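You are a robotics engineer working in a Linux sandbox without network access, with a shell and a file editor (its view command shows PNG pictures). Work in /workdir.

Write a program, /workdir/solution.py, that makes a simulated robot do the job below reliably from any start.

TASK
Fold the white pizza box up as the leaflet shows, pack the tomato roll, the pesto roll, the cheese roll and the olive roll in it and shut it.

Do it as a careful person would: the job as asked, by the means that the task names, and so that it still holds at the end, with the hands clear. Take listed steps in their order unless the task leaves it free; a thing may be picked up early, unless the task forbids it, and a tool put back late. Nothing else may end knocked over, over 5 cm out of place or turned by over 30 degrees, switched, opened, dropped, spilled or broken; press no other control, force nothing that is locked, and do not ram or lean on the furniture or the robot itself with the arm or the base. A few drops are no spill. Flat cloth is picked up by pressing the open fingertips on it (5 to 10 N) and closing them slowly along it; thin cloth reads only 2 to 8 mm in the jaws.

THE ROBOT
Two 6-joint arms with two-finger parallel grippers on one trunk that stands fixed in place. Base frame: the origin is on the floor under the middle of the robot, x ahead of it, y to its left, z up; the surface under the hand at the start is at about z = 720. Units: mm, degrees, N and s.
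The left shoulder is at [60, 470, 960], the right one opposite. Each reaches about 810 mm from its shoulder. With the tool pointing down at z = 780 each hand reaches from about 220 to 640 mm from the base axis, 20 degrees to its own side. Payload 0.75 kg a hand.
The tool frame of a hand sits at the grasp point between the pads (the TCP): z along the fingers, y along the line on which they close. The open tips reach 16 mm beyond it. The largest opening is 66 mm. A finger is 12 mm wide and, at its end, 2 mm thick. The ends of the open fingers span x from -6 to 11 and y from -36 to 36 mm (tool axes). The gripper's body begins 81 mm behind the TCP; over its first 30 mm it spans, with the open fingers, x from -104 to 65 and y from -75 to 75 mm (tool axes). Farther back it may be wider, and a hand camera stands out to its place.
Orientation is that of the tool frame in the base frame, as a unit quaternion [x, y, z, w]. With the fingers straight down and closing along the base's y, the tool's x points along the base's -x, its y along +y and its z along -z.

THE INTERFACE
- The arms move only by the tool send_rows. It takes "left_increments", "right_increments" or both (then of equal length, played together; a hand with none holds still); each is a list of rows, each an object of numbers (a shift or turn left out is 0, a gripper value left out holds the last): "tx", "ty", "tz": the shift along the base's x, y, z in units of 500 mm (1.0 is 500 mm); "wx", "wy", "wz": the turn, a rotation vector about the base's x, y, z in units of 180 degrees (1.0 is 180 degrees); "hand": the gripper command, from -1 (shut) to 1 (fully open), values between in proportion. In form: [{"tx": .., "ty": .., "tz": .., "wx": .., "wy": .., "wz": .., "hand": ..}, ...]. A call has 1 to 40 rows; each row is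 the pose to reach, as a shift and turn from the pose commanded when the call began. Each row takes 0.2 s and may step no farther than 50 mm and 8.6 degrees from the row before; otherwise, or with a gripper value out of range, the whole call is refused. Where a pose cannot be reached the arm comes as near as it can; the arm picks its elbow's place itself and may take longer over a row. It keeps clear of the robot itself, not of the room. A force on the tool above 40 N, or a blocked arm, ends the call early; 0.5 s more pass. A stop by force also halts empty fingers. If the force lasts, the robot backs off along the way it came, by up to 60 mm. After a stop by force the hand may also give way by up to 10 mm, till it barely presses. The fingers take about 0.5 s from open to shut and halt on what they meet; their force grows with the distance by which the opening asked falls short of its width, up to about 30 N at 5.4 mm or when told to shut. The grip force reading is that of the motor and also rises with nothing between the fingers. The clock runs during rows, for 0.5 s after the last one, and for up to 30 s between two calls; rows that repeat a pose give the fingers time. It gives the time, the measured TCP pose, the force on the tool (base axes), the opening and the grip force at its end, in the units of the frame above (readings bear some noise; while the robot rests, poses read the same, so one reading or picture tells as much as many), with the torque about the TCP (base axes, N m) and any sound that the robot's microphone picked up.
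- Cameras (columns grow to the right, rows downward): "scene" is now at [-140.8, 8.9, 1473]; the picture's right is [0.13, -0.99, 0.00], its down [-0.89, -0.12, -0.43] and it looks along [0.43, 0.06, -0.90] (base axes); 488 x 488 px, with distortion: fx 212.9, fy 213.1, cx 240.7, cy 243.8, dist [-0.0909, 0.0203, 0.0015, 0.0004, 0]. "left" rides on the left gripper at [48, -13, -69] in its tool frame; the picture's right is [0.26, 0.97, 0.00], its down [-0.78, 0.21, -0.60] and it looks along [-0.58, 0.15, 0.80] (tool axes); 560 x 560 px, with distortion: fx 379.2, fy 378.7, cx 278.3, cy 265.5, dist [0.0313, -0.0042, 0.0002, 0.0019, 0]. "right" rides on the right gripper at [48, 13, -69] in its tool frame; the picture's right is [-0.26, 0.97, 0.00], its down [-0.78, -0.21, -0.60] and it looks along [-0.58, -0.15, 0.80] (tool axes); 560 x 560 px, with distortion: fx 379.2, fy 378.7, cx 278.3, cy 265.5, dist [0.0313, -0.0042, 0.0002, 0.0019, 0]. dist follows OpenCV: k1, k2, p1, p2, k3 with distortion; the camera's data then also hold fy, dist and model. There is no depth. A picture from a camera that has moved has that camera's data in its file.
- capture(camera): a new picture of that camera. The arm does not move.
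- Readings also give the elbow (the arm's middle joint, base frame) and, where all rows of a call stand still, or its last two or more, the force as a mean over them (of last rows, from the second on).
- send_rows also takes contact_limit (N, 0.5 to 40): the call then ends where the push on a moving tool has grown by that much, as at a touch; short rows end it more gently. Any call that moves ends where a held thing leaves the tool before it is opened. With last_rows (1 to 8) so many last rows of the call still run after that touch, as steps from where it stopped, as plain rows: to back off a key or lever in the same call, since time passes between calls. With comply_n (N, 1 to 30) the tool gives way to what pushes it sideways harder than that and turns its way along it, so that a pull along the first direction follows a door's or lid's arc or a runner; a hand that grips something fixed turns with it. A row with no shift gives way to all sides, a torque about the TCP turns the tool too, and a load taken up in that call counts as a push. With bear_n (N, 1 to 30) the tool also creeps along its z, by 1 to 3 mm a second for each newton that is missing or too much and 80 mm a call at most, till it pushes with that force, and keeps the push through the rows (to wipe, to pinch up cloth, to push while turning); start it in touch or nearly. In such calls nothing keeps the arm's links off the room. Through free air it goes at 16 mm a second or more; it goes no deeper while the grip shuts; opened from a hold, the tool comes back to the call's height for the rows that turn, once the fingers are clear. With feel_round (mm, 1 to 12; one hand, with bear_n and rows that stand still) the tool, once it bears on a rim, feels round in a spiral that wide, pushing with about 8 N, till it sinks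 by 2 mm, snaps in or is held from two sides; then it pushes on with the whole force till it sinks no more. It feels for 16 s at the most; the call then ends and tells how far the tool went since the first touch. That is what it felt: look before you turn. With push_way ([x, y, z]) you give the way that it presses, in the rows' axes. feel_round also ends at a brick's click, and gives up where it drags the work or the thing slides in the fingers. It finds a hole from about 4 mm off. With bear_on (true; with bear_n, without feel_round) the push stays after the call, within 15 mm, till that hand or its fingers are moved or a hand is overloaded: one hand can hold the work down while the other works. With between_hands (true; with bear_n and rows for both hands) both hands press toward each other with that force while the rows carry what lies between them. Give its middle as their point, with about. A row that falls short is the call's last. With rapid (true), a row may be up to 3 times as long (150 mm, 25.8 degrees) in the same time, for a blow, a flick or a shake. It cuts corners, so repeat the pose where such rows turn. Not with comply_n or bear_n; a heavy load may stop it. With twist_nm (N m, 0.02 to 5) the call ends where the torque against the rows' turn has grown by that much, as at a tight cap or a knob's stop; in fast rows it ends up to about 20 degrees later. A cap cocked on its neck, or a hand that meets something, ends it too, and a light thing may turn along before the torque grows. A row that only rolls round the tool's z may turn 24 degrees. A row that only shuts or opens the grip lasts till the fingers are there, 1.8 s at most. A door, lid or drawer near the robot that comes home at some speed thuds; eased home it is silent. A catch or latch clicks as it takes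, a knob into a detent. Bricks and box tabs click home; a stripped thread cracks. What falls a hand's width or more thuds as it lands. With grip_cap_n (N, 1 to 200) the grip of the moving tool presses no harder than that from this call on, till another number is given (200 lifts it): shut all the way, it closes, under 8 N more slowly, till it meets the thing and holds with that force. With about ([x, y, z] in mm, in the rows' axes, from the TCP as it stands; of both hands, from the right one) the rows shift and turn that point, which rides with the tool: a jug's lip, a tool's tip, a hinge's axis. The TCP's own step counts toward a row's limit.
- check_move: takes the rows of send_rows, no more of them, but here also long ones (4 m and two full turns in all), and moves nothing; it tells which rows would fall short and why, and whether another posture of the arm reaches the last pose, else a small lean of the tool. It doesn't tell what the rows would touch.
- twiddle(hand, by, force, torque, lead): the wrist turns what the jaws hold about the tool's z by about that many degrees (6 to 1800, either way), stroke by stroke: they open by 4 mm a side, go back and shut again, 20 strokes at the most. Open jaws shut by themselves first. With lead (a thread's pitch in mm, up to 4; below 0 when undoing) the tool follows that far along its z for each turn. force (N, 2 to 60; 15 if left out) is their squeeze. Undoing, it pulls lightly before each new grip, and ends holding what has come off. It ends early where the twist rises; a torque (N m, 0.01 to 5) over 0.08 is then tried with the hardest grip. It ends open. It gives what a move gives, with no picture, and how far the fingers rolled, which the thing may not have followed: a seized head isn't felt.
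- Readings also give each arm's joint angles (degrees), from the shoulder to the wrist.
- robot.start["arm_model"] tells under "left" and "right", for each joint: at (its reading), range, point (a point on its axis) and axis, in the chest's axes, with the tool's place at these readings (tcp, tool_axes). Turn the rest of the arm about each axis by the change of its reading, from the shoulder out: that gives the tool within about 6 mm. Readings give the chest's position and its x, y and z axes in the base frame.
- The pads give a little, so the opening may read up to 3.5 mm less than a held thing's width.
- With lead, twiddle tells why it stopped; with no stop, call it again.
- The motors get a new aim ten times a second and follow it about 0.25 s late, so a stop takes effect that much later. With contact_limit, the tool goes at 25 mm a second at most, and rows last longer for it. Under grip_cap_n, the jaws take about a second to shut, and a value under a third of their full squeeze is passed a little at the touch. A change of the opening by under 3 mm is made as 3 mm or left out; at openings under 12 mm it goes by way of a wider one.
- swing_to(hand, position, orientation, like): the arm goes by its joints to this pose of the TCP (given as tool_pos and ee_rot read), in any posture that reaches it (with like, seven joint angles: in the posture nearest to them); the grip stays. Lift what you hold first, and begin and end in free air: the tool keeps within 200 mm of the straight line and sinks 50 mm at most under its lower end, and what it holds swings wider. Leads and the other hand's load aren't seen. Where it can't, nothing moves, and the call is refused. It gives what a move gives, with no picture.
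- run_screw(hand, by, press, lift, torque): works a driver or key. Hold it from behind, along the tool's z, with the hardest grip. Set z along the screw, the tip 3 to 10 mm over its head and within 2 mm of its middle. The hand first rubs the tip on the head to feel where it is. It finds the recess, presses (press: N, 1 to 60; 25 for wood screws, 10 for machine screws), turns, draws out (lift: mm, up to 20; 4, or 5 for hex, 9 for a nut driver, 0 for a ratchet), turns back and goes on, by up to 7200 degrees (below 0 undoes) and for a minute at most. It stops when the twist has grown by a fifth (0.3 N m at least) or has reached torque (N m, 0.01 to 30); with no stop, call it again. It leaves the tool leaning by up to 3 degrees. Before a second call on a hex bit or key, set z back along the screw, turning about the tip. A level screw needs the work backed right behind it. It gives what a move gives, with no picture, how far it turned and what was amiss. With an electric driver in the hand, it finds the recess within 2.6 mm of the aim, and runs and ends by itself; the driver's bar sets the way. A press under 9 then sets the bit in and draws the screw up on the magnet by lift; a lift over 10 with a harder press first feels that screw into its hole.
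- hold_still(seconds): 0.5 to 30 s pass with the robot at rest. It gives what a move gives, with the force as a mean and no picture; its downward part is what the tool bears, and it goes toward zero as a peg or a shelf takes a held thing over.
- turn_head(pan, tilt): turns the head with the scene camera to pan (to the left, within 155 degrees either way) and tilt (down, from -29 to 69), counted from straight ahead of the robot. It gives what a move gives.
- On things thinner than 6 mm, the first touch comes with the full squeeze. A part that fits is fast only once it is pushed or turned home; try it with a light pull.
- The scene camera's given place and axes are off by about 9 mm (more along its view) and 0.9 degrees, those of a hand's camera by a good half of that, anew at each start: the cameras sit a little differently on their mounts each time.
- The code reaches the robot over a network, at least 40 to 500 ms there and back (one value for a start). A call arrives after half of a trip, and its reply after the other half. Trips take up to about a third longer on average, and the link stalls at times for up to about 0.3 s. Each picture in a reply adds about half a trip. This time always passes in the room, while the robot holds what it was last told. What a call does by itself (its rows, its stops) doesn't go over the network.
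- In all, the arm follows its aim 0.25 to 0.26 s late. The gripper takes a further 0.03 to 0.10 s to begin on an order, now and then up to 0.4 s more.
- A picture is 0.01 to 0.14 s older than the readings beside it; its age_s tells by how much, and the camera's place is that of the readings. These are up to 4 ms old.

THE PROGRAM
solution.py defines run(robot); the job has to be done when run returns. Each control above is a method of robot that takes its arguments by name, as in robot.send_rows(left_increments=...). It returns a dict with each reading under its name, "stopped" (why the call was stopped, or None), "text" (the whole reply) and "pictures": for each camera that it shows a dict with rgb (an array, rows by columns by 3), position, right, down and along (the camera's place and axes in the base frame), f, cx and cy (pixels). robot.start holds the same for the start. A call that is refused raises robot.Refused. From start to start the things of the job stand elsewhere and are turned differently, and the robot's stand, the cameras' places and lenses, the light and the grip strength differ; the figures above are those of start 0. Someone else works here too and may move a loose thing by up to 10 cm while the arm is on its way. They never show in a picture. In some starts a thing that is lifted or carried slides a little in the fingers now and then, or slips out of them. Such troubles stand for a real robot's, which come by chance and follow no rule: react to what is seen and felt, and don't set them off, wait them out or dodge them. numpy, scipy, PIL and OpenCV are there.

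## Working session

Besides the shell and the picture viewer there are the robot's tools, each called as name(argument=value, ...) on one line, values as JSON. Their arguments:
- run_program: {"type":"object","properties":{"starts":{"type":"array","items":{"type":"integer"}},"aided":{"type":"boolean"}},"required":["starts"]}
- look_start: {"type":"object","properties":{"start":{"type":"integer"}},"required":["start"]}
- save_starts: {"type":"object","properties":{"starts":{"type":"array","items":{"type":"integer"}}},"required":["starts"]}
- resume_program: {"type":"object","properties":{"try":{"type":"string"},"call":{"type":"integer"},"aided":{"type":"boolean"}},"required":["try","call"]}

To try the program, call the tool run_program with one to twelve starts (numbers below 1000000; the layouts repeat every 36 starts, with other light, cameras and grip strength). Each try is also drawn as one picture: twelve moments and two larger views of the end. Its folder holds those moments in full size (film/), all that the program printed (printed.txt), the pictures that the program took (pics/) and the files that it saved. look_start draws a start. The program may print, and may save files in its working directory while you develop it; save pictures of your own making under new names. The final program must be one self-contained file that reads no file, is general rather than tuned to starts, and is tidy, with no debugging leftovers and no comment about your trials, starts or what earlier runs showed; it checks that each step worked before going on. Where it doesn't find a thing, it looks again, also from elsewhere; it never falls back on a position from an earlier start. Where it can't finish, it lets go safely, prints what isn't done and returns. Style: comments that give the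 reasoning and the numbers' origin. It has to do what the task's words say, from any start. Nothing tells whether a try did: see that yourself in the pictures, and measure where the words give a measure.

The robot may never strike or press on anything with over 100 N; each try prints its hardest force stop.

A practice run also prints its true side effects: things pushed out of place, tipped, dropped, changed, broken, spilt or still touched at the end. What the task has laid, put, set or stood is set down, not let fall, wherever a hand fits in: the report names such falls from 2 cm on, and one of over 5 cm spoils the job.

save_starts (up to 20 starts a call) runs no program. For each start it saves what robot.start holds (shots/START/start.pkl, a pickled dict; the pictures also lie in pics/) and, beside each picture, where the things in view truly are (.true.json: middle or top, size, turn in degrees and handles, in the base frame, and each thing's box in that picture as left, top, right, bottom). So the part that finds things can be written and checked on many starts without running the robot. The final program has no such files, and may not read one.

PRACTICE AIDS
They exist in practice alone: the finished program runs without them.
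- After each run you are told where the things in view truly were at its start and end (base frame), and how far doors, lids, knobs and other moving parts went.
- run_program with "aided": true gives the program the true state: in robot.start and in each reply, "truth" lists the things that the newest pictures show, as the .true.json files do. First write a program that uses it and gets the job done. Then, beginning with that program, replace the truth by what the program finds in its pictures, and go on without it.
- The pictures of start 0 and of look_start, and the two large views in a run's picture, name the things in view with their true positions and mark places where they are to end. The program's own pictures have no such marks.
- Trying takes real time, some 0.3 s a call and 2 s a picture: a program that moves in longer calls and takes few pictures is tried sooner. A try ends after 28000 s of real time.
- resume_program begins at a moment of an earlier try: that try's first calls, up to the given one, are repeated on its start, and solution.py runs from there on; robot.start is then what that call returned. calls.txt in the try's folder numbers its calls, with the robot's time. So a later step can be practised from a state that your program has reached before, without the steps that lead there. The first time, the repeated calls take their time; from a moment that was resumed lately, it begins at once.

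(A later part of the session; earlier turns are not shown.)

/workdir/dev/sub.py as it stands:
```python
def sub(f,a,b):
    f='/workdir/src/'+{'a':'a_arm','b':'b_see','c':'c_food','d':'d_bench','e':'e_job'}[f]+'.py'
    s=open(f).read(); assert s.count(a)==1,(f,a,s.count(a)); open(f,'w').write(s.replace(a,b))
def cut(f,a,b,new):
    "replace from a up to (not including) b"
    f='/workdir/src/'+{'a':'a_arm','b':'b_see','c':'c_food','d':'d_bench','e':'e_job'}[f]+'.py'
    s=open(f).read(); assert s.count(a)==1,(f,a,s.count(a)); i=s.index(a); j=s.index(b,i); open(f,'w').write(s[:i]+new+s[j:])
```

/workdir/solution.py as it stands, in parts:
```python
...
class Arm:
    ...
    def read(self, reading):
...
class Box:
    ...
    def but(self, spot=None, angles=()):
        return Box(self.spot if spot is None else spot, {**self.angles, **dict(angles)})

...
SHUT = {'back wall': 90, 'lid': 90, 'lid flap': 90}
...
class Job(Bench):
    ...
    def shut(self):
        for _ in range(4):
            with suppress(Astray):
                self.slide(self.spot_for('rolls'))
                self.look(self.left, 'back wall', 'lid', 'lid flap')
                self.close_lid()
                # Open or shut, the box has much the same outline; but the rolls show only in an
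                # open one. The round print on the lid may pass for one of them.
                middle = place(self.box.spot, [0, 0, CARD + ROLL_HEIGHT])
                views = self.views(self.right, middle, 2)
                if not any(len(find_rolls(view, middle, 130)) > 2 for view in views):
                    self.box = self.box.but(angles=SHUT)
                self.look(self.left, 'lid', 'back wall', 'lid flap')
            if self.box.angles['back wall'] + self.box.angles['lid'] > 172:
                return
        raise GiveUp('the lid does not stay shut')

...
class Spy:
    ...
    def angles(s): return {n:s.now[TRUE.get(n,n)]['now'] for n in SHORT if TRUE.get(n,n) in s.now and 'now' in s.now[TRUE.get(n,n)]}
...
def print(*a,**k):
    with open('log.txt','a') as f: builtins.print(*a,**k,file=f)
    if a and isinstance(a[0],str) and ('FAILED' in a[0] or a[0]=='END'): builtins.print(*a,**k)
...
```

View /workdir/v/a.png

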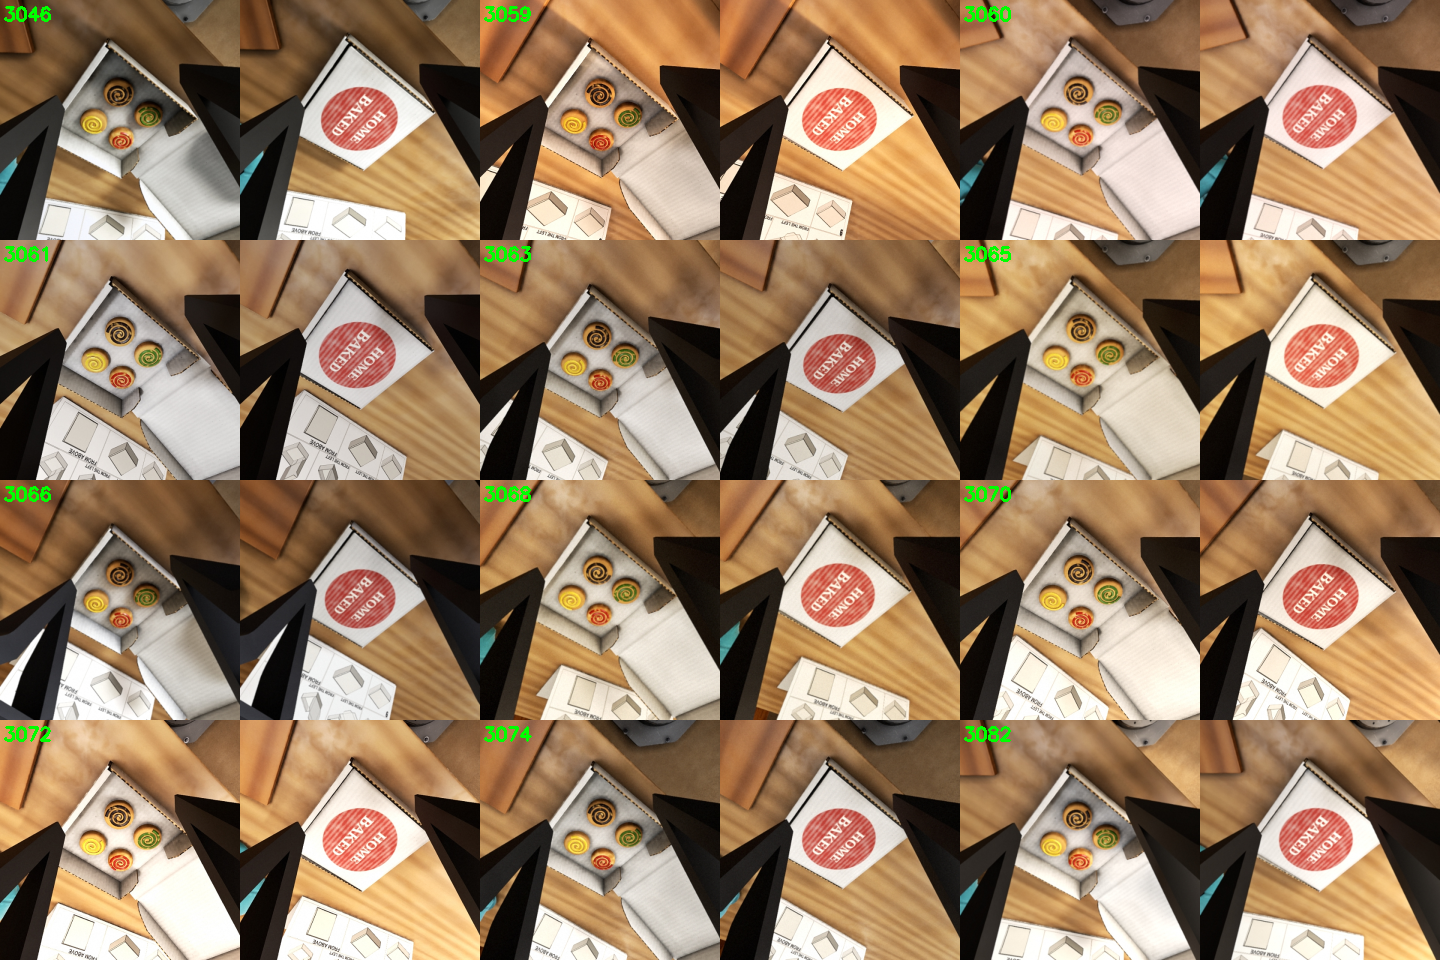

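```bash
cd /workdir && sed -n '1,/^class Rig/p' src/a_arm.py; cat src/c_food.py
```

```text
"""Fold the pizza box as its leaflet shows, pack the four rolls and shut the lid.

The flat blank is the yardstick: its outline calibrates both arms and their cameras. From then
on a hinged model of the box is fitted to the hand cameras' pictures before and after each fold.
The left hand does most of the folding while the right one holds the card, which slides at less
than a newton. Units are mm, degrees, N and s. A pose is (position, 3x3 axes) in the base frame.
"""
import re
from contextlib import suppress
from functools import cache
from itertools import islice, product

import cv2
import numpy as np
from scipy.ndimage import map_coordinates
from scipy.optimize import least_squares
from scipy.spatial.transform import Rotation


class GiveUp(Exception):
    """A step cannot be done."""


class Astray(Exception):
    """A thing is not where it was last seen, so the move has to be planned anew."""


# ---------------------------------------------------------------------------------- geometry

TABLE = 720.0
UP = np.array([0, 0, 1.0])
DOWN = np.diag([-1.0, 1.0, -1.0])  # the tool's axes with the fingers down, closing along y
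NO_PUSH = np.zeros(3)


def ray(angle):
    return np.array([np.cos(np.radians(angle)), np.sin(np.radians(angle))])


def rx(angle):
    c, s = ray(angle)
    return np.array([[1, 0, 0], [0, c, -s], [0, s, c]])


def ry(angle):
    c, s = ray(angle)
    return np.array([[c, 0, s], [0, 1, 0], [-s, 0, c]])


def rz(angle):
    c, s = ray(angle)
    return np.array([[c, -s, 0], [s, c, 0], [0, 0, 1]])


def turn(vector):
    return Rotation.from_rotvec(np.asarray(vector, float), degrees=True).as_matrix()


def rotvec(axes):
    return Rotation.from_matrix(axes).as_rotvec(degrees=True)


def bearing(vector):
    return np.degrees(np.arctan2(vector[1], vector[0]))


def place(spot, points):
    """Points of a thing that lies on the table at spot = (x, y, yaw), in the base frame."""
    return np.asarray(points, float) @ rz(spot[2]).T + [spot[0], spot[1], TABLE]


def moved(pose, shift):
    return pose[0] + shift, pose[1]


def line(start, end, mm, degrees):
    """Poses on the straight way after start, at most so far apart."""
    shift, spin = end[0] - start[0], rotvec(end[1] @ start[1].T)
    n = int(max(np.linalg.norm(shift) / mm, np.linalg.norm(spin) / degrees) + 0.999) or 1
    return [(start[0] + shift * i / n, turn(spin * i / n) @ start[1]) for i in range(1, n + 1)]


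def span(first, last, step):
    """Evenly spaced values after first, up to last."""
    return np.linspace(first, last, int(abs(last - first) / step) + 2)[1:]


# -------------------------------------------------------------------------------- kinematics

# From robot.start["arm_model"]: link lengths, and the upper arm's built-in kink. The right
# arm's turning joints count the other way round than the left one's.
SHOULDER = {'left': np.array([60, 470, 960.0]), 'right': np.array([60, -470, 960.0])}
SENSE = {'left': -1, 'right': 1}
UPPER_ARM, KINK, FOREARM, HAND = 305.94, 11.31, 300.0, 200.0
TIP = np.array([4.3, 0, 16.0])  # between the fingers' ends, in the tool's axes
WIDE = 66.0  # the largest opening
# A few degrees inside the joints' ranges, and short of a stretched elbow.
RANGES = np.array([[-180, -180, 32, -168, -100, -168], [180, 66, 180, 168, 121, 168]])

# Balls (x, y, z, radius in the tool's axes) round the gripper's body, camera and fingers.
BALLS = np.array([(0, 55, -96, 25), (0, -55, -96, 25), (0, 20, -96, 30), (0, -20, -96, 30),
                  (-80, 0, -100, 28), (-45, 0, -115, 28), (45, 0, -80, 25), (4, 30, 0, 10),
                  (4, -30, 0, 10), (4, 38, -35, 20), (4, -38, -35, 20), (4, 42, -65, 25),
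                  (4, -42, -65, 25), (0, 0, -140, 40), (0, 0, -200, 38)], float)
# Corners of the open fingers, which thicken toward the hand, and of the body behind them.
OPEN_HAND = np.array([[4.3 + x * (6 + 0.07 * d), y * (33 + 0.26 * d * outer), 16 - d]
                      for d, x, y, outer in product(range(0, 80, 8), (1, -1), (1, -1), (0, 1))]
                     + [[x, y, -81] for x, y in product((-30, 30), range(-75, 76, 25))]
                     + [[-104, 0, -81], [65, 0, -60]])
PLATFORM_X, PLATFORM_Z = 185, 833  # the front upper edge of the plate that the arms stand on


def links(side, q):
    """The tool's pose, and each joint's axis and a point on it."""
    sense, shoulder = SENSE[side], SHOULDER[side]
    waist = rz(sense * q[0])
    elbow = shoulder + waist @ ry(q[1] + KINK) @ [0, 0, UPPER_ARM]
    forearm = waist @ ry(q[1] + q[2])
    wrist = elbow + forearm[:, 2] * FOREARM
    rolled = forearm @ rz(sense * q[3])
    tool = rolled @ ry(q[4]) @ rz(sense * q[5])
    axes = np.array([sense * UP, waist[:, 1], waist[:, 1], sense * forearm[:, 2], rolled[:, 1],
                     sense * tool[:, 2]])
    points = np.array([shoulder, shoulder, elbow, wrist, wrist, wrist])
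    return wrist + tool[:, 2] * HAND, tool, axes, points


def forward(side, q):
    return links(side, q)[:2]


def inverse(side, pose, near=None):
    """Joint angles for a pose, with the wrist nearest to near; None if it is too far away."""
    sense, wrist = SENSE[side], pose[0] - pose[1][:, 2] * HAND - SHOULDER[side]
    cosine = (wrist @ wrist - UPPER_ARM ** 2 - FOREARM ** 2) / (2 * UPPER_ARM * FOREARM)
    if abs(cosine) > 1:
        return None
    waist, bend = bearing(wrist), np.degrees(np.arccos(cosine))
    tilt = bearing([wrist[2], np.hypot(*wrist[:2])]) - bearing([UPPER_ARM, 0] + FOREARM * ray(bend))
    m = (rz(waist) @ ry(tilt + bend)).T @ pose[1]
    pitch = np.degrees(np.arccos(np.clip(m[2, 2], -1, 1)))
    ways = np.array([[sense * waist, tilt - KINK, bend + KINK, sense * bearing(k * m[:2, 2]),
                      k * pitch, sense * bearing([-k * m[2, 0], k * m[2, 1]])] for k in (1, -1)])
    if near is None:
        return ways[0]
    ways[:, 3::2] = near[3::2] + (ways[:, 3::2] - near[3::2] + 180) % 360 - 180
    return ways[abs(ways - near).sum(1).argmin()]


def jacobian(side, q):
    """Metres and radians of the tool for a radian of each joint."""
    position, _, axes, points = links(side, q)
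    return np.vstack([np.cross(axes, position - points).T / 1000, axes.T])


def gravity(side, q):
    """The links' weight as a torque at each joint, in N m."""
    _, tool, axes, points = links(side, q)
    shoulder, elbow, wrist = points[1:4]
    # Kilograms, centre, and how many joints carry it; the masses are fitted to the arm's sag.
    masses = [(0.95, shoulder + 0.68 * (elbow - shoulder), 2),
              (0.4, elbow + 0.35 * (wrist - elbow), 3), (0.35, elbow + 0.8 * (wrist - elbow), 4),
              (0.1, wrist + tool @ [0, 0, 45], 5), (0.65, wrist + tool @ [-8, 0, 115], 6)]
    torque = np.zeros(6)
    for mass, centre, n in masses:
        arm = (centre - points[:n]) / 1000
        torque[:n] += 9.81 * mass * (arm[:, 0] * axes[:n, 1] - arm[:, 1] * axes[:n, 0])
    return torque


def balls(side, q):
    """Centres and radii of the balls round the hand and the forearm."""
    position, tool, _, points = links(side, q)
    forearm = points[3] + np.outer([0.2, 0.4, 0.6, 0.8, 1], points[2] - points[3])
    return np.vstack([position + BALLS[:, :3] @ tool.T, forearm]), np.r_[BALLS[:, 3], [35] * 5]


def at(point, axes, opening=0.0):
    """The pose that puts the fingers' ends on a point.

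    With an opening it is the end of the finger on the tool's +y side; below 0, the other one.
    """
    return np.asarray(point, float) - axes @ (TIP + [0, opening / 2, 0]), axes


def leaning(point, heading, lean):
    """The pose in which both fingers, 12 mm wide, stand on a level face and point outward by lean."""
    return at(point + 6 * ray(lean)[1] * UP, rz(heading) @ ry(-lean) @ DOWN)


# -------------------------------------------------------------------------------------- arms

# How each joint falls short of its command, fitted to commands and readings: degrees per N m
# of the links' weight, degrees lost to friction (fixed, and per N m), and degrees per N m that
# the command has to lie beyond a contact to press on it.
SAG = np.array([0, 0.187, 0.131, 0.93, 0.69, 0])
FRICTION = np.array([0.2, 0.56, 0.42, 0.12, 0.2, 0.15])
LOAD_FRICTION = np.array([0, 0.08, 0.026, 0, 0, 0])
GIVE = np.array([0.3, 0.22, 0.25, 1.5, 1.5, 1.5])
HALT_DOUBT = np.diag([6, 6, 6, 0.8, 0.8, 0.8]) ** 2  # what friction hides of the commanded pose


class Arm:
    """One soft arm: where it truly is, and what to command so that it gets somewhere."""

    def __init__(self, side, reading):
        self.side, self.other = side, None
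        self.errors = np.zeros(12)  # joint offsets; shift and turn of the camera on its mount
        self.friction = np.ones(6)  # this arm's friction, as a share of the usual
        self.doubt = np.eye(12) * 0.25 ** 2  # covariance of the commanded pose and the friction
        self.opening, self.push = WIDE, NO_PUSH
        self.read(reading)
        self.halt()
        centre, axes = camera_of(reading['pictures'][side])
        position, tool = forward(side, self.q)
        self.mount = tool.T @ (centre - position), tool.T @ axes  # of its camera

    def read(self, reading):
        side = self.side
        q = np.delete(reading[side + '_joint angles'], 2)
        # The position is read more finely than the angles, so it polishes the first three.
        j = np.radians(1000) * jacobian(side, q)[:3, :3]
        miss = reading[side + '_tool_pos'] - forward(side, q)[0]
        q[:3] += np.linalg.solve(j.T @ j + np.eye(3), j.T @ miss)
        self.q, self.gap = q, reading[side + '_opening']

    def joints(self):
        return self.q + self.errors[:6]

    def pose(self):
        return forward(self.side, self.joints())

    def heading(self, point):
        return bearing(point - SHOULDER[self.side])

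    def tip(self, sense=0):
        """The end of the finger on the tool's +y (1) or -y (-1) side, or the point between."""
        position, axes = self.pose()
        return position + axes @ (TIP + [0, sense * self.gap / 2, 0])

    def at_work(self):
        return self.tip()[2] < TABLE + 65  # the box's walls are 53 mm high

    def above(self, pose, height):
        """A higher pose, from which shoulder and elbow both turn downward to reach this one.

        Friction then holds both back the same way, and the fingers land where they should.
        """
        q = inverse(self.side, pose)
        if q is None:
            return pose
        _, _, axes, points = links(self.side, q)
        way = np.cross(axes[1], 2 * points[3] - points[1] - points[2])
        return moved(pose, way * height / way[2])

    def halt(self):
        """After a stop the robot counts its rows from where the arm is."""
        self.commanded = forward(self.side, self.q - SAG * gravity(self.side, self.q))
        self.aim, self.goal, self.lead = self.q.copy(), self.pose(), np.zeros(6)
        self.doubt[:6] = self.doubt[:, :6] = 0
        self.doubt[:6, :6] = HALT_DOUBT

    def command(self, pose, push):
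        """The pose to ask for, so that the tool comes to this one and presses with push."""
        q = inverse(self.side, pose, self.aim + self.errors[:6])
        if q is None:
            raise GiveUp(f'the {self.side} hand cannot reach {pose[0].round()}')
        q = q - self.errors[:6]
        load = gravity(self.side, q)
        # Friction holds each joint back against the way that it last went.
        self.lead = np.clip(self.lead + (q - self.aim) / 0.06, -1, 1)
        self.aim = q
        if push[2] < -5:
            self.lead[1] = 1
        rub = self.lead * self.friction * (FRICTION + LOAD_FRICTION * abs(load))
        press = GIVE * (jacobian(self.side, q)[:3].T @ push)
        return forward(self.side, q - SAG * load + rub + press)

    def learn(self, before):
        """A Kalman step on the commanded pose and the friction, after a move through free air."""
        load, asked = gravity(self.side, self.q), inverse(self.side, self.commanded, self.q)
        sliding = (abs(self.lead) > 0.99) & ((self.q - before) * self.lead > 0.7)
        if asked is None or abs(self.q[4]) < 12 or not sliding.any():
            return
        j = jacobian(self.side, self.q)
        j = np.vstack([np.radians(1000) * j[:3], self.commanded[1].T @ j[3:]])
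        rub = self.lead * (FRICTION + LOAD_FRICTION * abs(load))
        h = np.c_[np.linalg.inv(j), -np.diag(rub)][sliding]
        miss = (self.q - asked - SAG * load + rub * self.friction)[sliding]
        noise = np.array([0.2, 0.2, 0.2, 0.5, 0.35, 0.5])[sliding]
        spread = h @ self.doubt @ h.T + np.diag(noise ** 2)
        if miss @ np.linalg.solve(spread, miss) > 40:
            # It has met something, or was stopped unannounced between calls; the next move tells.
            self.doubt[:6, :6] += HALT_DOUBT
            return
        gain = self.doubt @ h.T @ np.linalg.inv(spread)
        step = gain @ miss
        self.doubt += np.diag(np.repeat([0.15, 0.02, 0.005, 0.005], 3) ** 2) - gain @ h @ self.doubt
        self.commanded = self.commanded[0] + step[:3], self.commanded[1] @ turn(step[3:6])
        self.friction = self.friction + step[6:]

    def apart(self, q):
        """The distance that the arm would keep from the other one, as the robot reckons it."""
        mine, radii = balls(self.side, q - self.errors[:6])
        theirs, their_radii = balls(self.other.side, self.other.q)
        return (np.linalg.norm(mine[:, None] - theirs, axis=2) - radii[:, None] - their_radii).min()

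    def off_platform(self, q):
        centres, radii = balls(self.side, q)
        return (np.hypot(*np.maximum(centres[:, ::2] - [PLATFORM_X, PLATFORM_Z], 0).T) - radii - 16).min()

    def strain(self, poses, margin=-25):
        """How awkward a run of poses is; infinite if out of reach, or within margin of the other arm.

        The balls are larger than the hands, so as a last resort they may overlap a little.
        """
        q, worst = None, 0
        for pose in poses:
            q = inverse(self.side, pose, q)
            if q is None or (q != np.clip(q, *RANGES)).any():
                return np.inf
            apart, platform, rolls = self.apart(q), self.off_platform(q), abs(q[3::2])
            if platform < 0 or apart < margin:
                return np.inf
            cramped = 2 * max(0, 25 - min(apart, platform)) + 20 * max(0, -apart)
            twisted = max(0, 50 - q[2]) + max(0, 30 - abs(q[4])) + np.maximum(rolls - 90, 0).sum() / 5
            worst = max(worst, cramped + twisted)
        return worst

    def choose(self, options, poses_of, cost=lambda option: 0):
        """The way of doing a move that is least awkward and costs least."""
        options = list(options)
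        marks = [self.strain(poses_of(option)) + cost(option) for option in options]
        if min(marks) == np.inf:
            raise GiveUp(f'the {self.side} hand cannot reach {poses_of(options[0])[0][0].round()}')
        return options[int(np.argmin(marks))]


class Rig:


# ----------------------------------------------------------------------- the board and rolls

BOARD_HALF, BOARD_HEIGHT = (95.0, 100.0), 12.0
ROLL_RADIUS, ROLL_HEIGHT = 26.5, 20.0
ROLLS = ('tomato', 'pesto', 'cheese', 'olive')


def board_edges(spot):
    """Points along the board's rim, with the ways outward and along."""
    rim = np.array([(np.array([[half, t, BOARD_HEIGHT], [1, 0, 0], [0, 1, 0]]) @ rz(90 * k).T).ravel()
                    for k, half in enumerate(2 * BOARD_HALF) for t in range(-88, 89, 8)])
    return place(spot, rim[:, :3]), rim[:, 3:6] @ rz(spot[2]).T, rim[:, 6:] @ rz(spot[2]).T


def find_board(view, near, reach):
    """How clearly the board shows, and its spot; it is so square that its yaw may be 90 degrees off."""
    # It is redder than the table. Whatever is less red than most of the picture counts as table.
    spot, table = np.array([*near[:2], 0.0]), np.median(view.reddish[view.open])
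    image = 1.4 * np.clip(view.reddish, table, 2.2)
    score, spot = view.search(image, board_edges(spot), spot, reach, range(-90, 90, 5), 6)
    # Its grain and the shadows are as strong as its rim, but soft.
    image = 6 * np.clip(view.reddish, table - 0.2, 2.2)
    image -= cv2.GaussianBlur(image, (0, 0), 4)
    turns = np.add.outer((0, 90), np.linspace(-3, 3, 5)).ravel()
    return score, view.search(image, board_edges(spot), spot, 70, turns, 2.5)[1]


def find_rolls(view, middle, reach, least=0.31):
    """The rolls whose tops are level with middle: (filling, the middle of the top).

    A roll scores 0.4 to 0.7, less if it is partly hidden. Corners score up to 0.29, and
    round things such as folds of cloth up to 0.38.
    """
    def round_about(field, inner, outer, turns):
        """How well the directions in a field turn along with a ring round each point."""
        x, y = np.mgrid[-28:29, -28:29]
        ring = (np.hypot(x, y) > inner) & (np.hypot(x, y) < outer)
        kernel = np.exp(1j * turns * np.arctan2(y, x)) * ring / ring.sum()
        return sum(cv2.filter2D(part(field), -1, part(kernel), borderType=cv2.BORDER_CONSTANT)
                   for part in (np.real, np.imag))

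    def slopes(image, blur):
        smooth = cv2.GaussianBlur(image, (0, 0), blur)
        return np.gradient(smooth, axis=0) + 1j * np.gradient(smooth, axis=1)

    grid, rgb = view.from_above(middle, reach, 1.0)
    # On a spiral all edges face its middle. Doubled angles make dark and light edges alike.
    slope = slopes(np.log(rgb + 20), 0.8)
    facing = (slope ** 2).sum(2) / ((abs(slope) ** 2).sum(2) + 0.04 ** 2)
    # A roll that has tumbled shows its underside: a plain disc of 48 mm, yellower than the wood.
    # Well over half of its rim has to show, since chance edges can make up half a rim.
    bluer = slopes(rgb @ np.float32([-0.5, -0.5, 1]), 1.5)
    disc = round_about(facing, 22.5, 25.5, 2) + round_about(bluer / np.hypot(abs(bluer), 1.5), 23, 27.5, 1)
    score = np.maximum(round_about(facing, 3, ROLL_RADIUS, 2), 0.31 * disc * (disc > 1.15))
    rolls = []
    while score.max() > least:
        top = grid[np.unravel_index(score.argmax(), score.shape)]
        distance = np.linalg.norm(grid - top, axis=2)
        colours = rgb[distance < 19] + 1
        if np.percentile(colours[:, 0] / colours[:, 2], 80) > 1.1:  # dough has more red than blue
            rolls.append((filling(colours), top))
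        score[distance < 45] = 0
    return sorted(rolls, key=lambda roll: ROLLS.index(roll[0]))


def filling(colours):
    """Which roll has these colours on its top: green, black, red or only yellow with the dough."""
    red, green, _ = colours.T
    if np.percentile(green / red, 85) > 1.08:
        return 'pesto'
    if np.percentile(red, 15) < 0.55 * np.percentile(red, 90):
        return 'olive'
    return 'tomato' if np.percentile(green / red, 15) < 0.55 else 'cheese'
```

```bash
cd /workdir && python3 - <<'E'
exec(open('/workdir/dev/sub.py').read())
sub('e','''            if self.box.angles['back wall'] + self.box.angles['lid'] > 172:
                return
''','''            # From above, only the sum of these two angles shows well.
            if self.box.angles['back wall'] + self.box.angles['lid'] > 172:
                self.box = self.box.but(angles=SHUT)
                return
''')
E
cp -r src dev/keep/src_126; dev/mk final; wc solution.py; awk 'length>108' solution.py; grep -nE "open\(|pickle|truth|print\(|import " solution.py; grep -niE "#.*(trial|earlier|run [0-9]|seed|debug|todo|layout)" solution.py; python3 -m pyflakes solution.py 2>&1 | head; tail -14 solution.py; python3 -c "print([(s,s%36) for s in (4034,4036,4039,4041,4043,4045,4048,4050,4053,4056,4058,4065)])"
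```

```text
  1946  12992 100896 solution.py
8:import re
9:from contextlib import suppress
10:from functools import cache
11:from itertools import islice, product
13:import cv2
14:import numpy as np
15:from scipy.ndimage import map_coordinates
16:from scipy.optimize import least_squares
17:from scipy.spatial.transform import Rotation
1941:        print('The box is folded, packed and shut.')
1943:        print(f'Not done, from "{step.__name__.replace("_", " ")}" on: {reason}')
python3.13: No module named pyflakes
                self.pack, self.shut, self.put_board_back)


def run(robot):
    job = Job(robot)
    try:
        for step in job.steps():
            step()
        print('The box is folded, packed and shut.')
    except (GiveUp, Astray, robot.Refused) as reason:
        print(f'Not done, from "{step.__name__.replace("_", " ")}" on: {reason}')
    for arm in job.arms:
        with suppress(GiveUp, robot.Refused):
            job.withdraw(arm)
[(4034, 2), (4036, 4), (4039, 7), (4041, 9), (4043, 11), (4045, 13), (4048, 16), (4050, 18), (4053, 21), (4056, 24), (4058, 26), (4065, 33)]
```

run_program(starts=[4034,4036,4039,4041,4043,4045,4048,4050,4053,4056,4058,4065])

```text
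start 4034: the program ran to its end; ended at 1281 s after 606 calls; force stops 0; side effects: none; picture: runs/126_start4034/film.png
truly, at the start (base frame, mm): white pizza box middle [366.0, 168.0, 721.0], turned -3.0 degrees; tomato roll middle [321.0, -292.0, 742.0], turned -149.0 degrees; white pizza box inside top [366.0, 170.0, 723.0], turned -3.0 degrees; pesto roll middle [398.0, -246.0, 742.0], turned -69.0 degrees; cheese roll middle [272.0, -209.0, 742.0], turned 11.0 degrees; olive roll middle [349.0, -163.0, 742.0], turned 91.0 degrees; white pizza box front wall middle [360.0, 48.0, 721.0], turned to -0.0 degrees (shut 90.0, open 0.0); white pizza box right front ear middle [484.0, 41.0, 721.0], turned to -0.0 degrees (shut 90.0, open 0.0); white pizza box wall top middle [358.0, 19.0, 721.0], turned to -0.0 degrees (shut 90.0, open 0.0); white pizza box inner wall middle [356.0, -9.0, 721.0], turned to -0.0 degrees (shut 90.0, open 0.0); white pizza box right side middle [491.0, 161.0, 721.0], turned to 0.0 degrees (shut 90.0, open 0.0); white pizza box left front ear middle [235.0, 55.0, 721.0], turned to -0.0 degrees (shut 90.0, open 0.0); serving board middle [335.0, -227.0, 726.0], turned -149.0 degrees; white pizza box left side middle [242.0, 175.0, 721.0], turned to 0.0 degrees (shut 90.0, open 0.0); white pizza box back wall middle [373.0, 287.0, 721.0], turned to -0.0 degrees (shut 90.0, open 0.0); white pizza box right back ear middle [497.0, 280.0, 721.0], turned to 0.0 degrees (shut 90.0, open 0.0)
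truly, at the end (base frame, mm): white pizza box middle [418.0, 41.0, 721.0], turned -2.0 degrees; serving board middle [336.0, -228.0, 726.0], turned -150.0 degrees; white pizza box back wall middle [422.0, 136.0, 747.0], turned to 87.6 degrees (shut 90.0, open 0.0); teal gym shorts middle [659.0, -324.0, 754.0], its own corners (two of the hem, then the upper outer ends) [[613.0, -314.0, 721.0], [622.0, -443.0, 721.0], [726.0, -443.0, 725.0], [752.0, -294.0, 722.0]], the middle of its top edge [679.0, -400.0, 721.0], 18% lying open
truly, parts that move: white pizza box front wall turns from 90 (shut) to 0 (open) degrees: -0 at the start, -1 to 90.7 on the way, 89.4 at the end; white pizza box right front ear turns from 90 (shut) to 0 (open) degrees: -0 at the start, -29.6 to 150.7 on the way, 89.6 at the end; white pizza box wall top turns from 90 (shut) to 0 (open) degrees: -0 at the start, -0.1 to 97.3 on the way, 88 at the end; white pizza box inner wall turns from 90 (shut) to 0 (open) degrees: -0 at the start, -0 to 109.5 on the way, 91.2 at the end; white pizza box right side turns from 90 (shut) to 0 (open) degrees: 0 at the start, 0 to 148.5 on the way, 89.7 at the end; white pizza box left front ear turns from 90 (shut) to 0 (open) degrees: -0 at the start, -19.3 to 154.9 on the way, 89.6 at the end; white pizza box left side turns from 90 (shut) to 0 (open) degrees: 0 at the start, 0 to 144.5 on the way, 89.6 at the end; white pizza box back wall turns from 90 (shut) to 0 (open) degrees: -0 at the start, -0.7 to 90.5 on the way, 87.6 at the end
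The box is folded, packed and shut.

start 4036: the program ran to its end; ended at 1374 s after 585 calls; force stops 2, the hardest at 46 N; side effects: none; picture: runs/126_start4036/film.png
truly, at the start (base frame, mm): white pizza box middle [400.0, 264.0, 721.0], turned -30.0 degrees; tomato roll middle [390.0, -106.0, 742.0], turned 158.0 degrees; white pizza box inside top [401.0, 266.0, 723.0], turned -30.0 degrees; pesto roll middle [474.0, -139.0, 742.0], turned -122.0 degrees; cheese roll middle [426.0, -17.0, 742.0], turned -42.0 degrees; olive roll middle [510.0, -50.0, 742.0], turned 38.0 degrees; serving board middle [450.0, -78.0, 726.0], turned 158.0 degrees; white pizza box front wall middle [341.0, 160.0, 721.0], turned to -0.0 degrees (shut 90.0, open 0.0); white pizza box wall top middle [326.0, 135.0, 721.0], turned to -0.0 degrees (shut 90.0, open 0.0); white pizza box inner wall middle [312.0, 111.0, 721.0], turned to -0.0 degrees (shut 90.0, open 0.0); white pizza box right front ear middle [449.0, 98.0, 721.0], turned to -0.0 degrees (shut 90.0, open 0.0); white pizza box right side middle [508.0, 203.0, 721.0], turned to 0.0 degrees (shut 90.0, open 0.0); white pizza box left front ear middle [232.0, 222.0, 721.0], turned to -0.0 degrees (shut 90.0, open 0.0); white pizza box left side middle [292.0, 326.0, 721.0], turned to 0.0 degrees (shut 90.0, open 0.0); white pizza box back wall middle [459.0, 368.0, 721.0], turned to -0.0 degrees (shut 90.0, open 0.0); white pizza box right back ear middle [567.0, 306.0, 721.0], turned to 0.0 degrees (shut 90.0, open 0.0)
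truly, at the end (base frame, mm): white pizza box middle [419.0, 182.0, 721.0], turned -1.0 degrees; white pizza box back wall middle [420.0, 277.0, 747.0], turned to 87.6 degrees (shut 90.0, open 0.0); white pizza box lid middle [419.0, 189.0, 769.0], turned to 94.5 degrees (shut 90.0, open 0.0); white pizza box left lid wing middle [324.0, 187.0, 749.0], turned to 88.0 degrees (shut 90.0, open 0.0); white pizza box left side middle [320.0, 183.0, 747.0], turned to 89.6 degrees (shut 90.0, open 0.0); white pizza box right lid wing middle [514.0, 185.0, 749.0], turned to 88.0 degrees (shut 90.0, open 0.0); white pizza box right side middle [518.0, 181.0, 747.0], turned to 90.0 degrees (shut 90.0, open 0.0)
truly, parts that move: white pizza box front wall turns from 90 (shut) to 0 (open) degrees: -0 at the start, -0.5 to 90.8 on the way, 89.4 at the end; white pizza box wall top turns from 90 (shut) to 0 (open) degrees: -0 at the start, -0.1 to 97.6 on the way, 89.4 at the end; white pizza box inner wall turns from 90 (shut) to 0 (open) degrees: -0 at the start, -0 to 109.7 on the way, 89.8 at the end; white pizza box right front ear turns from 90 (shut) to 0 (open) degrees: -0 at the start, -53.7 to 153.5 on the way, 89.6 at the end; white pizza box right side turns from 90 (shut) to 0 (open) degrees: 0 at the start, 0 to 154.8 on the way, 90 at the end; white pizza box left front ear turns from 90 (shut) to 0 (open) degrees: -0 at the start, -23.8 to 155 on the way, 89.6 at the end; white pizza box left side turns from 90 (shut) to 0 (open) degrees: 0 at the start, 0 to 146.2 on the way, 89.6 at the end; white pizza box back wall turns from 90 (shut) to 0 (open) degrees: -0 at the start, -2.2 to 90.5 on the way, 87.6 at the end
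The box is folded, packed and shut.

start 4039: the program ran to its end; ended at 1393 s after 658 calls; force stops 1, the hardest at 44 N; side effects: none; picture: runs/126_start4039/film.png
truly, at the start (base frame, mm): white pizza box middle [449.0, 289.0, 721.0], turned -18.0 degrees; tomato roll middle [509.0, -99.0, 742.0], turned -8.0 degrees; white pizza box inside top [449.0, 290.0, 723.0], turned -18.0 degrees; pesto roll middle [420.0, -87.0, 742.0], turned 72.0 degrees; cheese roll middle [496.0, -194.0, 742.0], turned 152.0 degrees; olive roll middle [407.0, -182.0, 742.0], turned -128.0 degrees; serving board middle [458.0, -140.0, 726.0], turned -8.0 degrees; white pizza box left front ear middle [294.0, 212.0, 721.0], turned to -0.0 degrees (shut 90.0, open 0.0); white pizza box inner wall middle [395.0, 120.0, 721.0], turned to -0.0 degrees (shut 90.0, open 0.0); white pizza box wall top middle [404.0, 147.0, 721.0], turned to -0.0 degrees (shut 90.0, open 0.0); white pizza box front wall middle [413.0, 174.0, 721.0], turned to -0.0 degrees (shut 90.0, open 0.0); white pizza box left side middle [330.0, 326.0, 721.0], turned to 0.0 degrees (shut 90.0, open 0.0); white pizza box right front ear middle [531.0, 137.0, 721.0], turned to -0.0 degrees (shut 90.0, open 0.0); white pizza box right side middle [568.0, 251.0, 721.0], turned to 0.0 degrees (shut 90.0, open 0.0); teal gym shorts middle [709.0, -224.0, 754.0], its own corners (two of the hem, then the upper outer ends) [[663.0, -214.0, 721.0], [672.0, -343.0, 721.0], [776.0, -343.0, 725.0], [802.0, -194.0, 722.0]], the middle of its top edge [729.0, -300.0, 721.0], 18% lying open; white pizza box left back ear middle [366.0, 440.0, 721.0], turned to 0.0 degrees (shut 90.0, open 0.0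)
truly, at the end (base frame, mm): white pizza box middle [421.0, 100.0, 721.0], turned -1.0 degrees; white pizza box back wall middle [423.0, 195.0, 747.0], turned to 87.6 degrees (shut 90.0, open 0.0); white pizza box lid middle [422.0, 107.0, 769.0], turned to 94.5 degrees (shut 90.0, open 0.0)
truly, parts that move: white pizza box left front ear turns from 90 (shut) to 0 (open) degrees: -0 at the start, -21.7 to 155.9 on the way, 89.6 at the end; white pizza box inner wall turns from 90 (shut) to 0 (open) degrees: -0 at the start, -0 to 109 on the way, 90.3 at the end; white pizza box wall top turns from 90 (shut) to 0 (open) degrees: -0 at the start, -0.1 to 97.3 on the way, 88.9 at the end; white pizza box front wall turns from 90 (shut) to 0 (open) degrees: -0 at the start, -1.4 to 90.7 on the way, 89.4 at the end; white pizza box left side turns from 90 (shut) to 0 (open) degrees: 0 at the start, 0 to 145.4 on the way, 89.6 at the end; white pizza box right front ear turns from 90 (shut) to 0 (open) degrees: -0 at the start, -32.2 to 154.1 on the way, 89.6 at the end; white pizza box right side turns from 90 (shut) to 0 (open) degrees: 0 at the start, 0 to 149 on the way, 89.9 at the end; white pizza box left back ear turns from 90 (shut) to 0 (open) degrees: 0 at the start, -22 to 156.1 on the way, 89.5 at the end
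The box is folded, packed and shut.

start 4041: the program ran to its end; ended at 1235 s after 607 calls; force stops 1, the hardest at 46 N; side effects: none; picture: runs/126_start4041/film.png
truly, at the start (base frame, mm): white pizza box middle [447.0, 220.0, 721.0], turned -1.0 degrees; tomato roll middle [313.0, -130.0, 742.0], turned 95.0 degrees; white pizza box inside top [447.0, 221.0, 723.0], turned -1.0 degrees; pesto roll middle [321.0, -219.0, 742.0], turned 175.0 degrees; cheese roll middle [409.0, -121.0, 742.0], turned -105.0 degrees; olive roll middle [417.0, -211.0, 742.0], turned -25.0 degrees; white pizza box front wall middle [445.0, 100.0, 721.0], turned to -0.0 degrees (shut 90.0, open 0.0); white pizza box left front ear middle [321.0, 101.0, 721.0], turned to -0.0 degrees (shut 90.0, open 0.0); white pizza box wall top middle [445.0, 71.0, 721.0], turned to -0.0 degrees (shut 90.0, open 0.0); white pizza box left side middle [323.0, 221.0, 721.0], turned to 0.0 degrees (shut 90.0, open 0.0); white pizza box inner wall middle [445.0, 43.0, 721.0], turned to -0.0 degrees (shut 90.0, open 0.0); serving board middle [365.0, -170.0, 726.0], turned 95.0 degrees; white pizza box right front ear middle [570.0, 98.0, 721.0], turned to -0.0 degrees (shut 90.0, open 0.0); white pizza box right side middle [572.0, 218.0, 721.0], turned to 0.0 degrees (shut 90.0, open 0.0); white pizza box back wall middle [449.0, 339.0, 721.0], turned to -0.0 degrees (shut 90.0, open 0.0); white pizza box left back ear middle [324.0, 341.0, 721.0], turned to 0.0 degrees (shut 90.0, open 0.0)
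truly, at the end (base frame, mm): white pizza box middle [424.0, 68.0, 721.0], turned -21.0 degrees; serving board middle [369.0, -172.0, 726.0], turned 96.0 degrees; white pizza box back wall middle [459.0, 157.0, 747.0], turned to 87.6 degrees (shut 90.0, open 0.0)
truly, parts that move: white pizza box front wall turns from 90 (shut) to 0 (open) degrees: -0 at the start, -1.6 to 90.8 on the way, 89.4 at the end; white pizza box left front ear turns from 90 (shut) to 0 (open) degrees: -0 at the start, -21.6 to 154.3 on the way, 89.6 at the end; white pizza box wall top turns from 90 (shut) to 0 (open) degrees: -0 at the start, -0.1 to 97.7 on the way, 86.6 at the end; white pizza box left side turns from 90 (shut) to 0 (open) degrees: 0 at the start, 0 to 145.4 on the way, 89.6 at the end; white pizza box inner wall turns from 90 (shut) to 0 (open) degrees: -0 at the start, -0 to 109.4 on the way, 92.6 at the end; white pizza box right front ear turns from 90 (shut) to 0 (open) degrees: -0 at the start, -27.8 to 150 on the way, 89.6 at the end; white pizza box right side turns from 90 (shut) to 0 (open) degrees: 0 at the start, 0 to 148 on the way, 89.6 at the end; white pizza box back wall turns from 90 (shut) to 0 (open) degrees: -0 at the start, -0.6 to 90.5 on the way, 87.6 at the end
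The box is folded, packed and shut.

start 4043: the program ran to its end; ended at 1422 s after 618 calls; force stops 1, the hardest at 40 N; side effects: none; picture: runs/126_start4043/film.png
truly, at the start (base frame, mm): white pizza box middle [351.0, 229.0, 721.0], turned -4.0 degrees; tomato roll middle [358.0, -115.0, 742.0], turned 111.0 degrees; white pizza box inside top [351.0, 230.0, 723.0], turned -4.0 degrees; pesto roll middle [390.0, -199.0, 742.0], turned -169.0 degrees; cheese roll middle [448.0, -81.0, 742.0], turned -89.0 degrees; olive roll middle [480.0, -165.0, 742.0], turned -9.0 degrees; serving board middle [419.0, -140.0, 726.0], turned 111.0 degrees; white pizza box front wall middle [343.0, 109.0, 721.0], turned to -0.0 degrees (shut 90.0, open 0.0); white pizza box wall top middle [341.0, 80.0, 721.0], turned to -0.0 degrees (shut 90.0, open 0.0); white pizza box inner wall middle [340.0, 52.0, 721.0], turned to -0.0 degrees (shut 90.0, open 0.0); white pizza box left front ear middle [219.0, 117.0, 721.0], turned to -0.0 degrees (shut 90.0, open 0.0); white pizza box left side middle [226.0, 237.0, 721.0], turned to 0.0 degrees (shut 90.0, open 0.0); white pizza box right front ear middle [467.0, 101.0, 721.0], turned to -0.0 degrees (shut 90.0, open 0.0); white pizza box right side middle [475.0, 221.0, 721.0], turned to 0.0 degrees (shut 90.0, open 0.0); white pizza box back wall middle [359.0, 348.0, 721.0], turned to -0.0 degrees (shut 90.0, open 0.0); white pizza box left back ear middle [234.0, 356.0, 721.0], turned to 0.0 degrees (shut 90.0, open 0.0)
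truly, at the end (base frame, mm): white pizza box middle [416.0, 116.0, 721.0], turned -1.0 degrees; white pizza box back wall middle [417.0, 211.0, 747.0], turned to 87.6 degrees (shut 90.0, open 0.0); white pizza box lid middle [416.0, 123.0, 770.0], turned to 94.2 degrees (shut 90.0, open 0.0); white pizza box left lid wing middle [321.0, 122.0, 749.0], turned to 88.0 degrees (shut 90.0, open 0.0); white pizza box left side middle [317.0, 117.0, 747.0], turned to 89.6 degrees (shut 90.0, open 0.0)
truly, parts that move: white pizza box front wall turns from 90 (shut) to 0 (open) degrees: -0 at the start, -1.3 to 90.5 on the way, 89.4 at the end; white pizza box wall top turns from 90 (shut) to 0 (open) degrees: -0 at the start, -0.2 to 97.6 on the way, 87.2 at the end; white pizza box inner wall turns from 90 (shut) to 0 (open) degrees: -0 at the start, -0 to 109.3 on the way, 92 at the end; white pizza box left front ear turns from 90 (shut) to 0 (open) degrees: -0 at the start, -21.9 to 153.4 on the way, 89.6 at the end; white pizza box left side turns from 90 (shut) to 0 (open) degrees: 0 at the start, 0 to 145.5 on the way, 89.6 at the end; white pizza box right front ear turns from 90 (shut) to 0 (open) degrees: -0 at the start, -30.4 to 150.8 on the way, 89.6 at the end; white pizza box right side turns from 90 (shut) to 0 (open) degrees: 0 at the start, 0 to 148.7 on the way, 89.6 at the end; white pizza box back wall turns from 90 (shut) to 0 (open) degrees: -0 at the start, -0.6 to 90.5 on the way, 87.6 at the end
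The box is folded, packed and shut.

start 4045: the program ran to its end; ended at 1233 s after 599 calls; force stops 0; side effects: none; picture: runs/126_start4045/film.png
truly, at the start (base frame, mm): white pizza box middle [471.0, 300.0, 721.0], turned -10.0 degrees; tomato roll middle [304.0, -18.0, 742.0], turned 88.0 degrees; white pizza box inside top [471.0, 302.0, 723.0], turned -10.0 degrees; pesto roll middle [302.0, -108.0, 742.0], turned 168.0 degrees; cheese roll middle [400.0, -21.0, 742.0], turned -112.0 degrees; olive roll middle [398.0, -110.0, 742.0], turned -32.0 degrees; serving board middle [351.0, -64.0, 726.0], turned 88.0 degrees; white pizza box left side middle [348.0, 322.0, 721.0], turned to 0.0 degrees (shut 90.0, open 0.0); white pizza box left front ear middle [327.0, 204.0, 721.0], turned to -0.0 degrees (shut 90.0, open 0.0); white pizza box front wall middle [450.0, 182.0, 721.0], turned to -0.0 degrees (shut 90.0, open 0.0); white pizza box wall top middle [445.0, 154.0, 721.0], turned to -0.0 degrees (shut 90.0, open 0.0); white pizza box left back ear middle [369.0, 440.0, 721.0], turned to 0.0 degrees (shut 90.0, open 0.0); white pizza box inner wall middle [440.0, 126.0, 721.0], turned to -0.0 degrees (shut 90.0, open 0.0); white pizza box back wall middle [492.0, 418.0, 721.0], turned to -0.0 degrees (shut 90.0, open 0.0); white pizza box right side middle [594.0, 278.0, 721.0], turned to 0.0 degrees (shut 90.0, open 0.0); white pizza box right front ear middle [572.0, 160.0, 721.0], turned to -0.0 degrees (shut 90.0, open 0.0)
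truly, at the end (base frame, mm): white pizza box middle [421.0, 167.0, 721.0], turned -1.0 degrees; white pizza box back wall middle [422.0, 262.0, 747.0], turned to 87.6 degrees (shut 90.0, open 0.0); white pizza box lid middle [421.0, 174.0, 769.0], turned to 94.5 degrees (shut 90.0, open 0.0); white pizza box left lid wing middle [326.0, 172.0, 749.0], turned to 88.0 degrees (shut 90.0, open 0.0); white pizza box left side middle [322.0, 168.0, 747.0], turned to 89.6 degrees (shut 90.0, open 0.0); white pizza box right lid wing middle [516.0, 170.0, 749.0], turned to 88.1 degrees (shut 90.0, open 0.0); white pizza box right side middle [520.0, 166.0, 747.0], turned to 90.1 degrees (shut 90.0, open 0.0)
truly, parts that move: white pizza box left side turns from 90 (shut) to 0 (open) degrees: 0 at the start, 0 to 145.8 on the way, 89.6 at the end; white pizza box left front ear turns from 90 (shut) to 0 (open) degrees: -0 at the start, -22.9 to 154.1 on the way, 89.6 at the end; white pizza box front wall turns from 90 (shut) to 0 (open) degrees: -0 at the start, -0.8 to 90.5 on the way, 89.4 at the end; white pizza box wall top turns from 90 (shut) to 0 (open) degrees: -0 at the start, -0.1 to 97.8 on the way, 88.5 at the end; white pizza box left back ear turns from 90 (shut) to 0 (open) degrees: 0 at the start, -23.3 to 154.5 on the way, 89.5 at the end; white pizza box inner wall turns from 90 (shut) to 0 (open) degrees: -0 at the start, -0 to 108.9 on the way, 90.7 at the end; white pizza box back wall turns from 90 (shut) to 0 (open) degrees: -0 at the start, -0.6 to 90.5 on the way, 87.6 at the end; white pizza box right side turns from 90 (shut) to 0 (open) degrees: 0 at the start, 0 to 152.9 on the way, 90.1 at the end
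The box is folded, packed and shut.

start 4048: the program ran to its end; ended at 1155 s after 583 calls; force stops 0; side effects: none; picture: runs/126_start4048/film.png
truly, at the start (base frame, mm): white pizza box middle [413.0, 190.0, 721.0], turned 13.0 degrees; tomato roll middle [386.0, -220.0, 742.0], turned 136.0 degrees; white pizza box inside top [412.0, 192.0, 723.0], turned 13.0 degrees; pesto roll middle [450.0, -283.0, 742.0], turned -144.0 degrees; cheese roll middle [453.0, -152.0, 742.0], turned -64.0 degrees; olive roll middle [517.0, -215.0, 742.0], turned 16.0 degrees; white pizza box left front ear middle [319.0, 45.0, 721.0], turned to -0.0 degrees (shut 90.0, open 0.0); white pizza box left side middle [291.0, 162.0, 721.0], turned to 0.0 degrees (shut 90.0, open 0.0); white pizza box front wall middle [440.0, 74.0, 721.0], turned to -0.0 degrees (shut 90.0, open 0.0); white pizza box wall top middle [447.0, 46.0, 721.0], turned to -0.0 degrees (shut 90.0, open 0.0); serving board middle [452.0, -218.0, 726.0], turned 136.0 degrees; white pizza box inner wall middle [453.0, 18.0, 721.0], turned to -0.0 degrees (shut 90.0, open 0.0); white pizza box left back ear middle [264.0, 278.0, 721.0], turned to 0.0 degrees (shut 90.0, open 0.0); white pizza box back wall middle [385.0, 307.0, 721.0], turned to -0.0 degrees (shut 90.0, open 0.0); white pizza box right front ear middle [561.0, 102.0, 721.0], turned to -0.0 degrees (shut 90.0, open 0.0); white pizza box right side middle [534.0, 219.0, 721.0], turned to 0.0 degrees (shut 90.0, open 0.0)
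truly, at the end (base frame, mm): white pizza box middle [417.0, 55.0, 721.0], turned -1.0 degrees; serving board middle [457.0, -217.0, 726.0], turned 134.0 degrees; white pizza box back wall middle [418.0, 150.0, 747.0], turned to 87.6 degrees (shut 90.0, open 0.0)
truly, parts that move: white pizza box left front ear turns from 90 (shut) to 0 (open) degrees: -0 at the start, -27.8 to 154.5 on the way, 89.6 at the end; white pizza box left side turns from 90 (shut) to 0 (open) degrees: 0 at the start, 0 to 147.5 on the way, 89.7 at the end; white pizza box front wall turns from 90 (shut) to 0 (open) degrees: -0 at the start, -1.1 to 90.6 on the way, 89.4 at the end; white pizza box wall top turns from 90 (shut) to 0 (open) degrees: -0 at the start, -0.1 to 97.7 on the way, 86.9 at the end; white pizza box inner wall turns from 90 (shut) to 0 (open) degrees: -0 at the start, -0 to 109.2 on the way, 92.3 at the end; white pizza box left back ear turns from 90 (shut) to 0 (open) degrees: 0 at the start, -27.8 to 158 on the way, 89.5 at the end; white pizza box back wall turns from 90 (shut) to 0 (open) degrees: -0 at the start, -0.8 to 90.5 on the way, 87.6 at the end; white pizza box right front ear turns from 90 (shut) to 0 (open) degrees: -0 at the start, -23.6 to 149.9 on the way, 89.6 at the end
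The box is folded, packed and shut.

start 4050: the program ran to its end; ended at 1212 s after 611 calls; force stops 3, the hardest at 44 N; side effects: none; picture: runs/126_start4050/film.png
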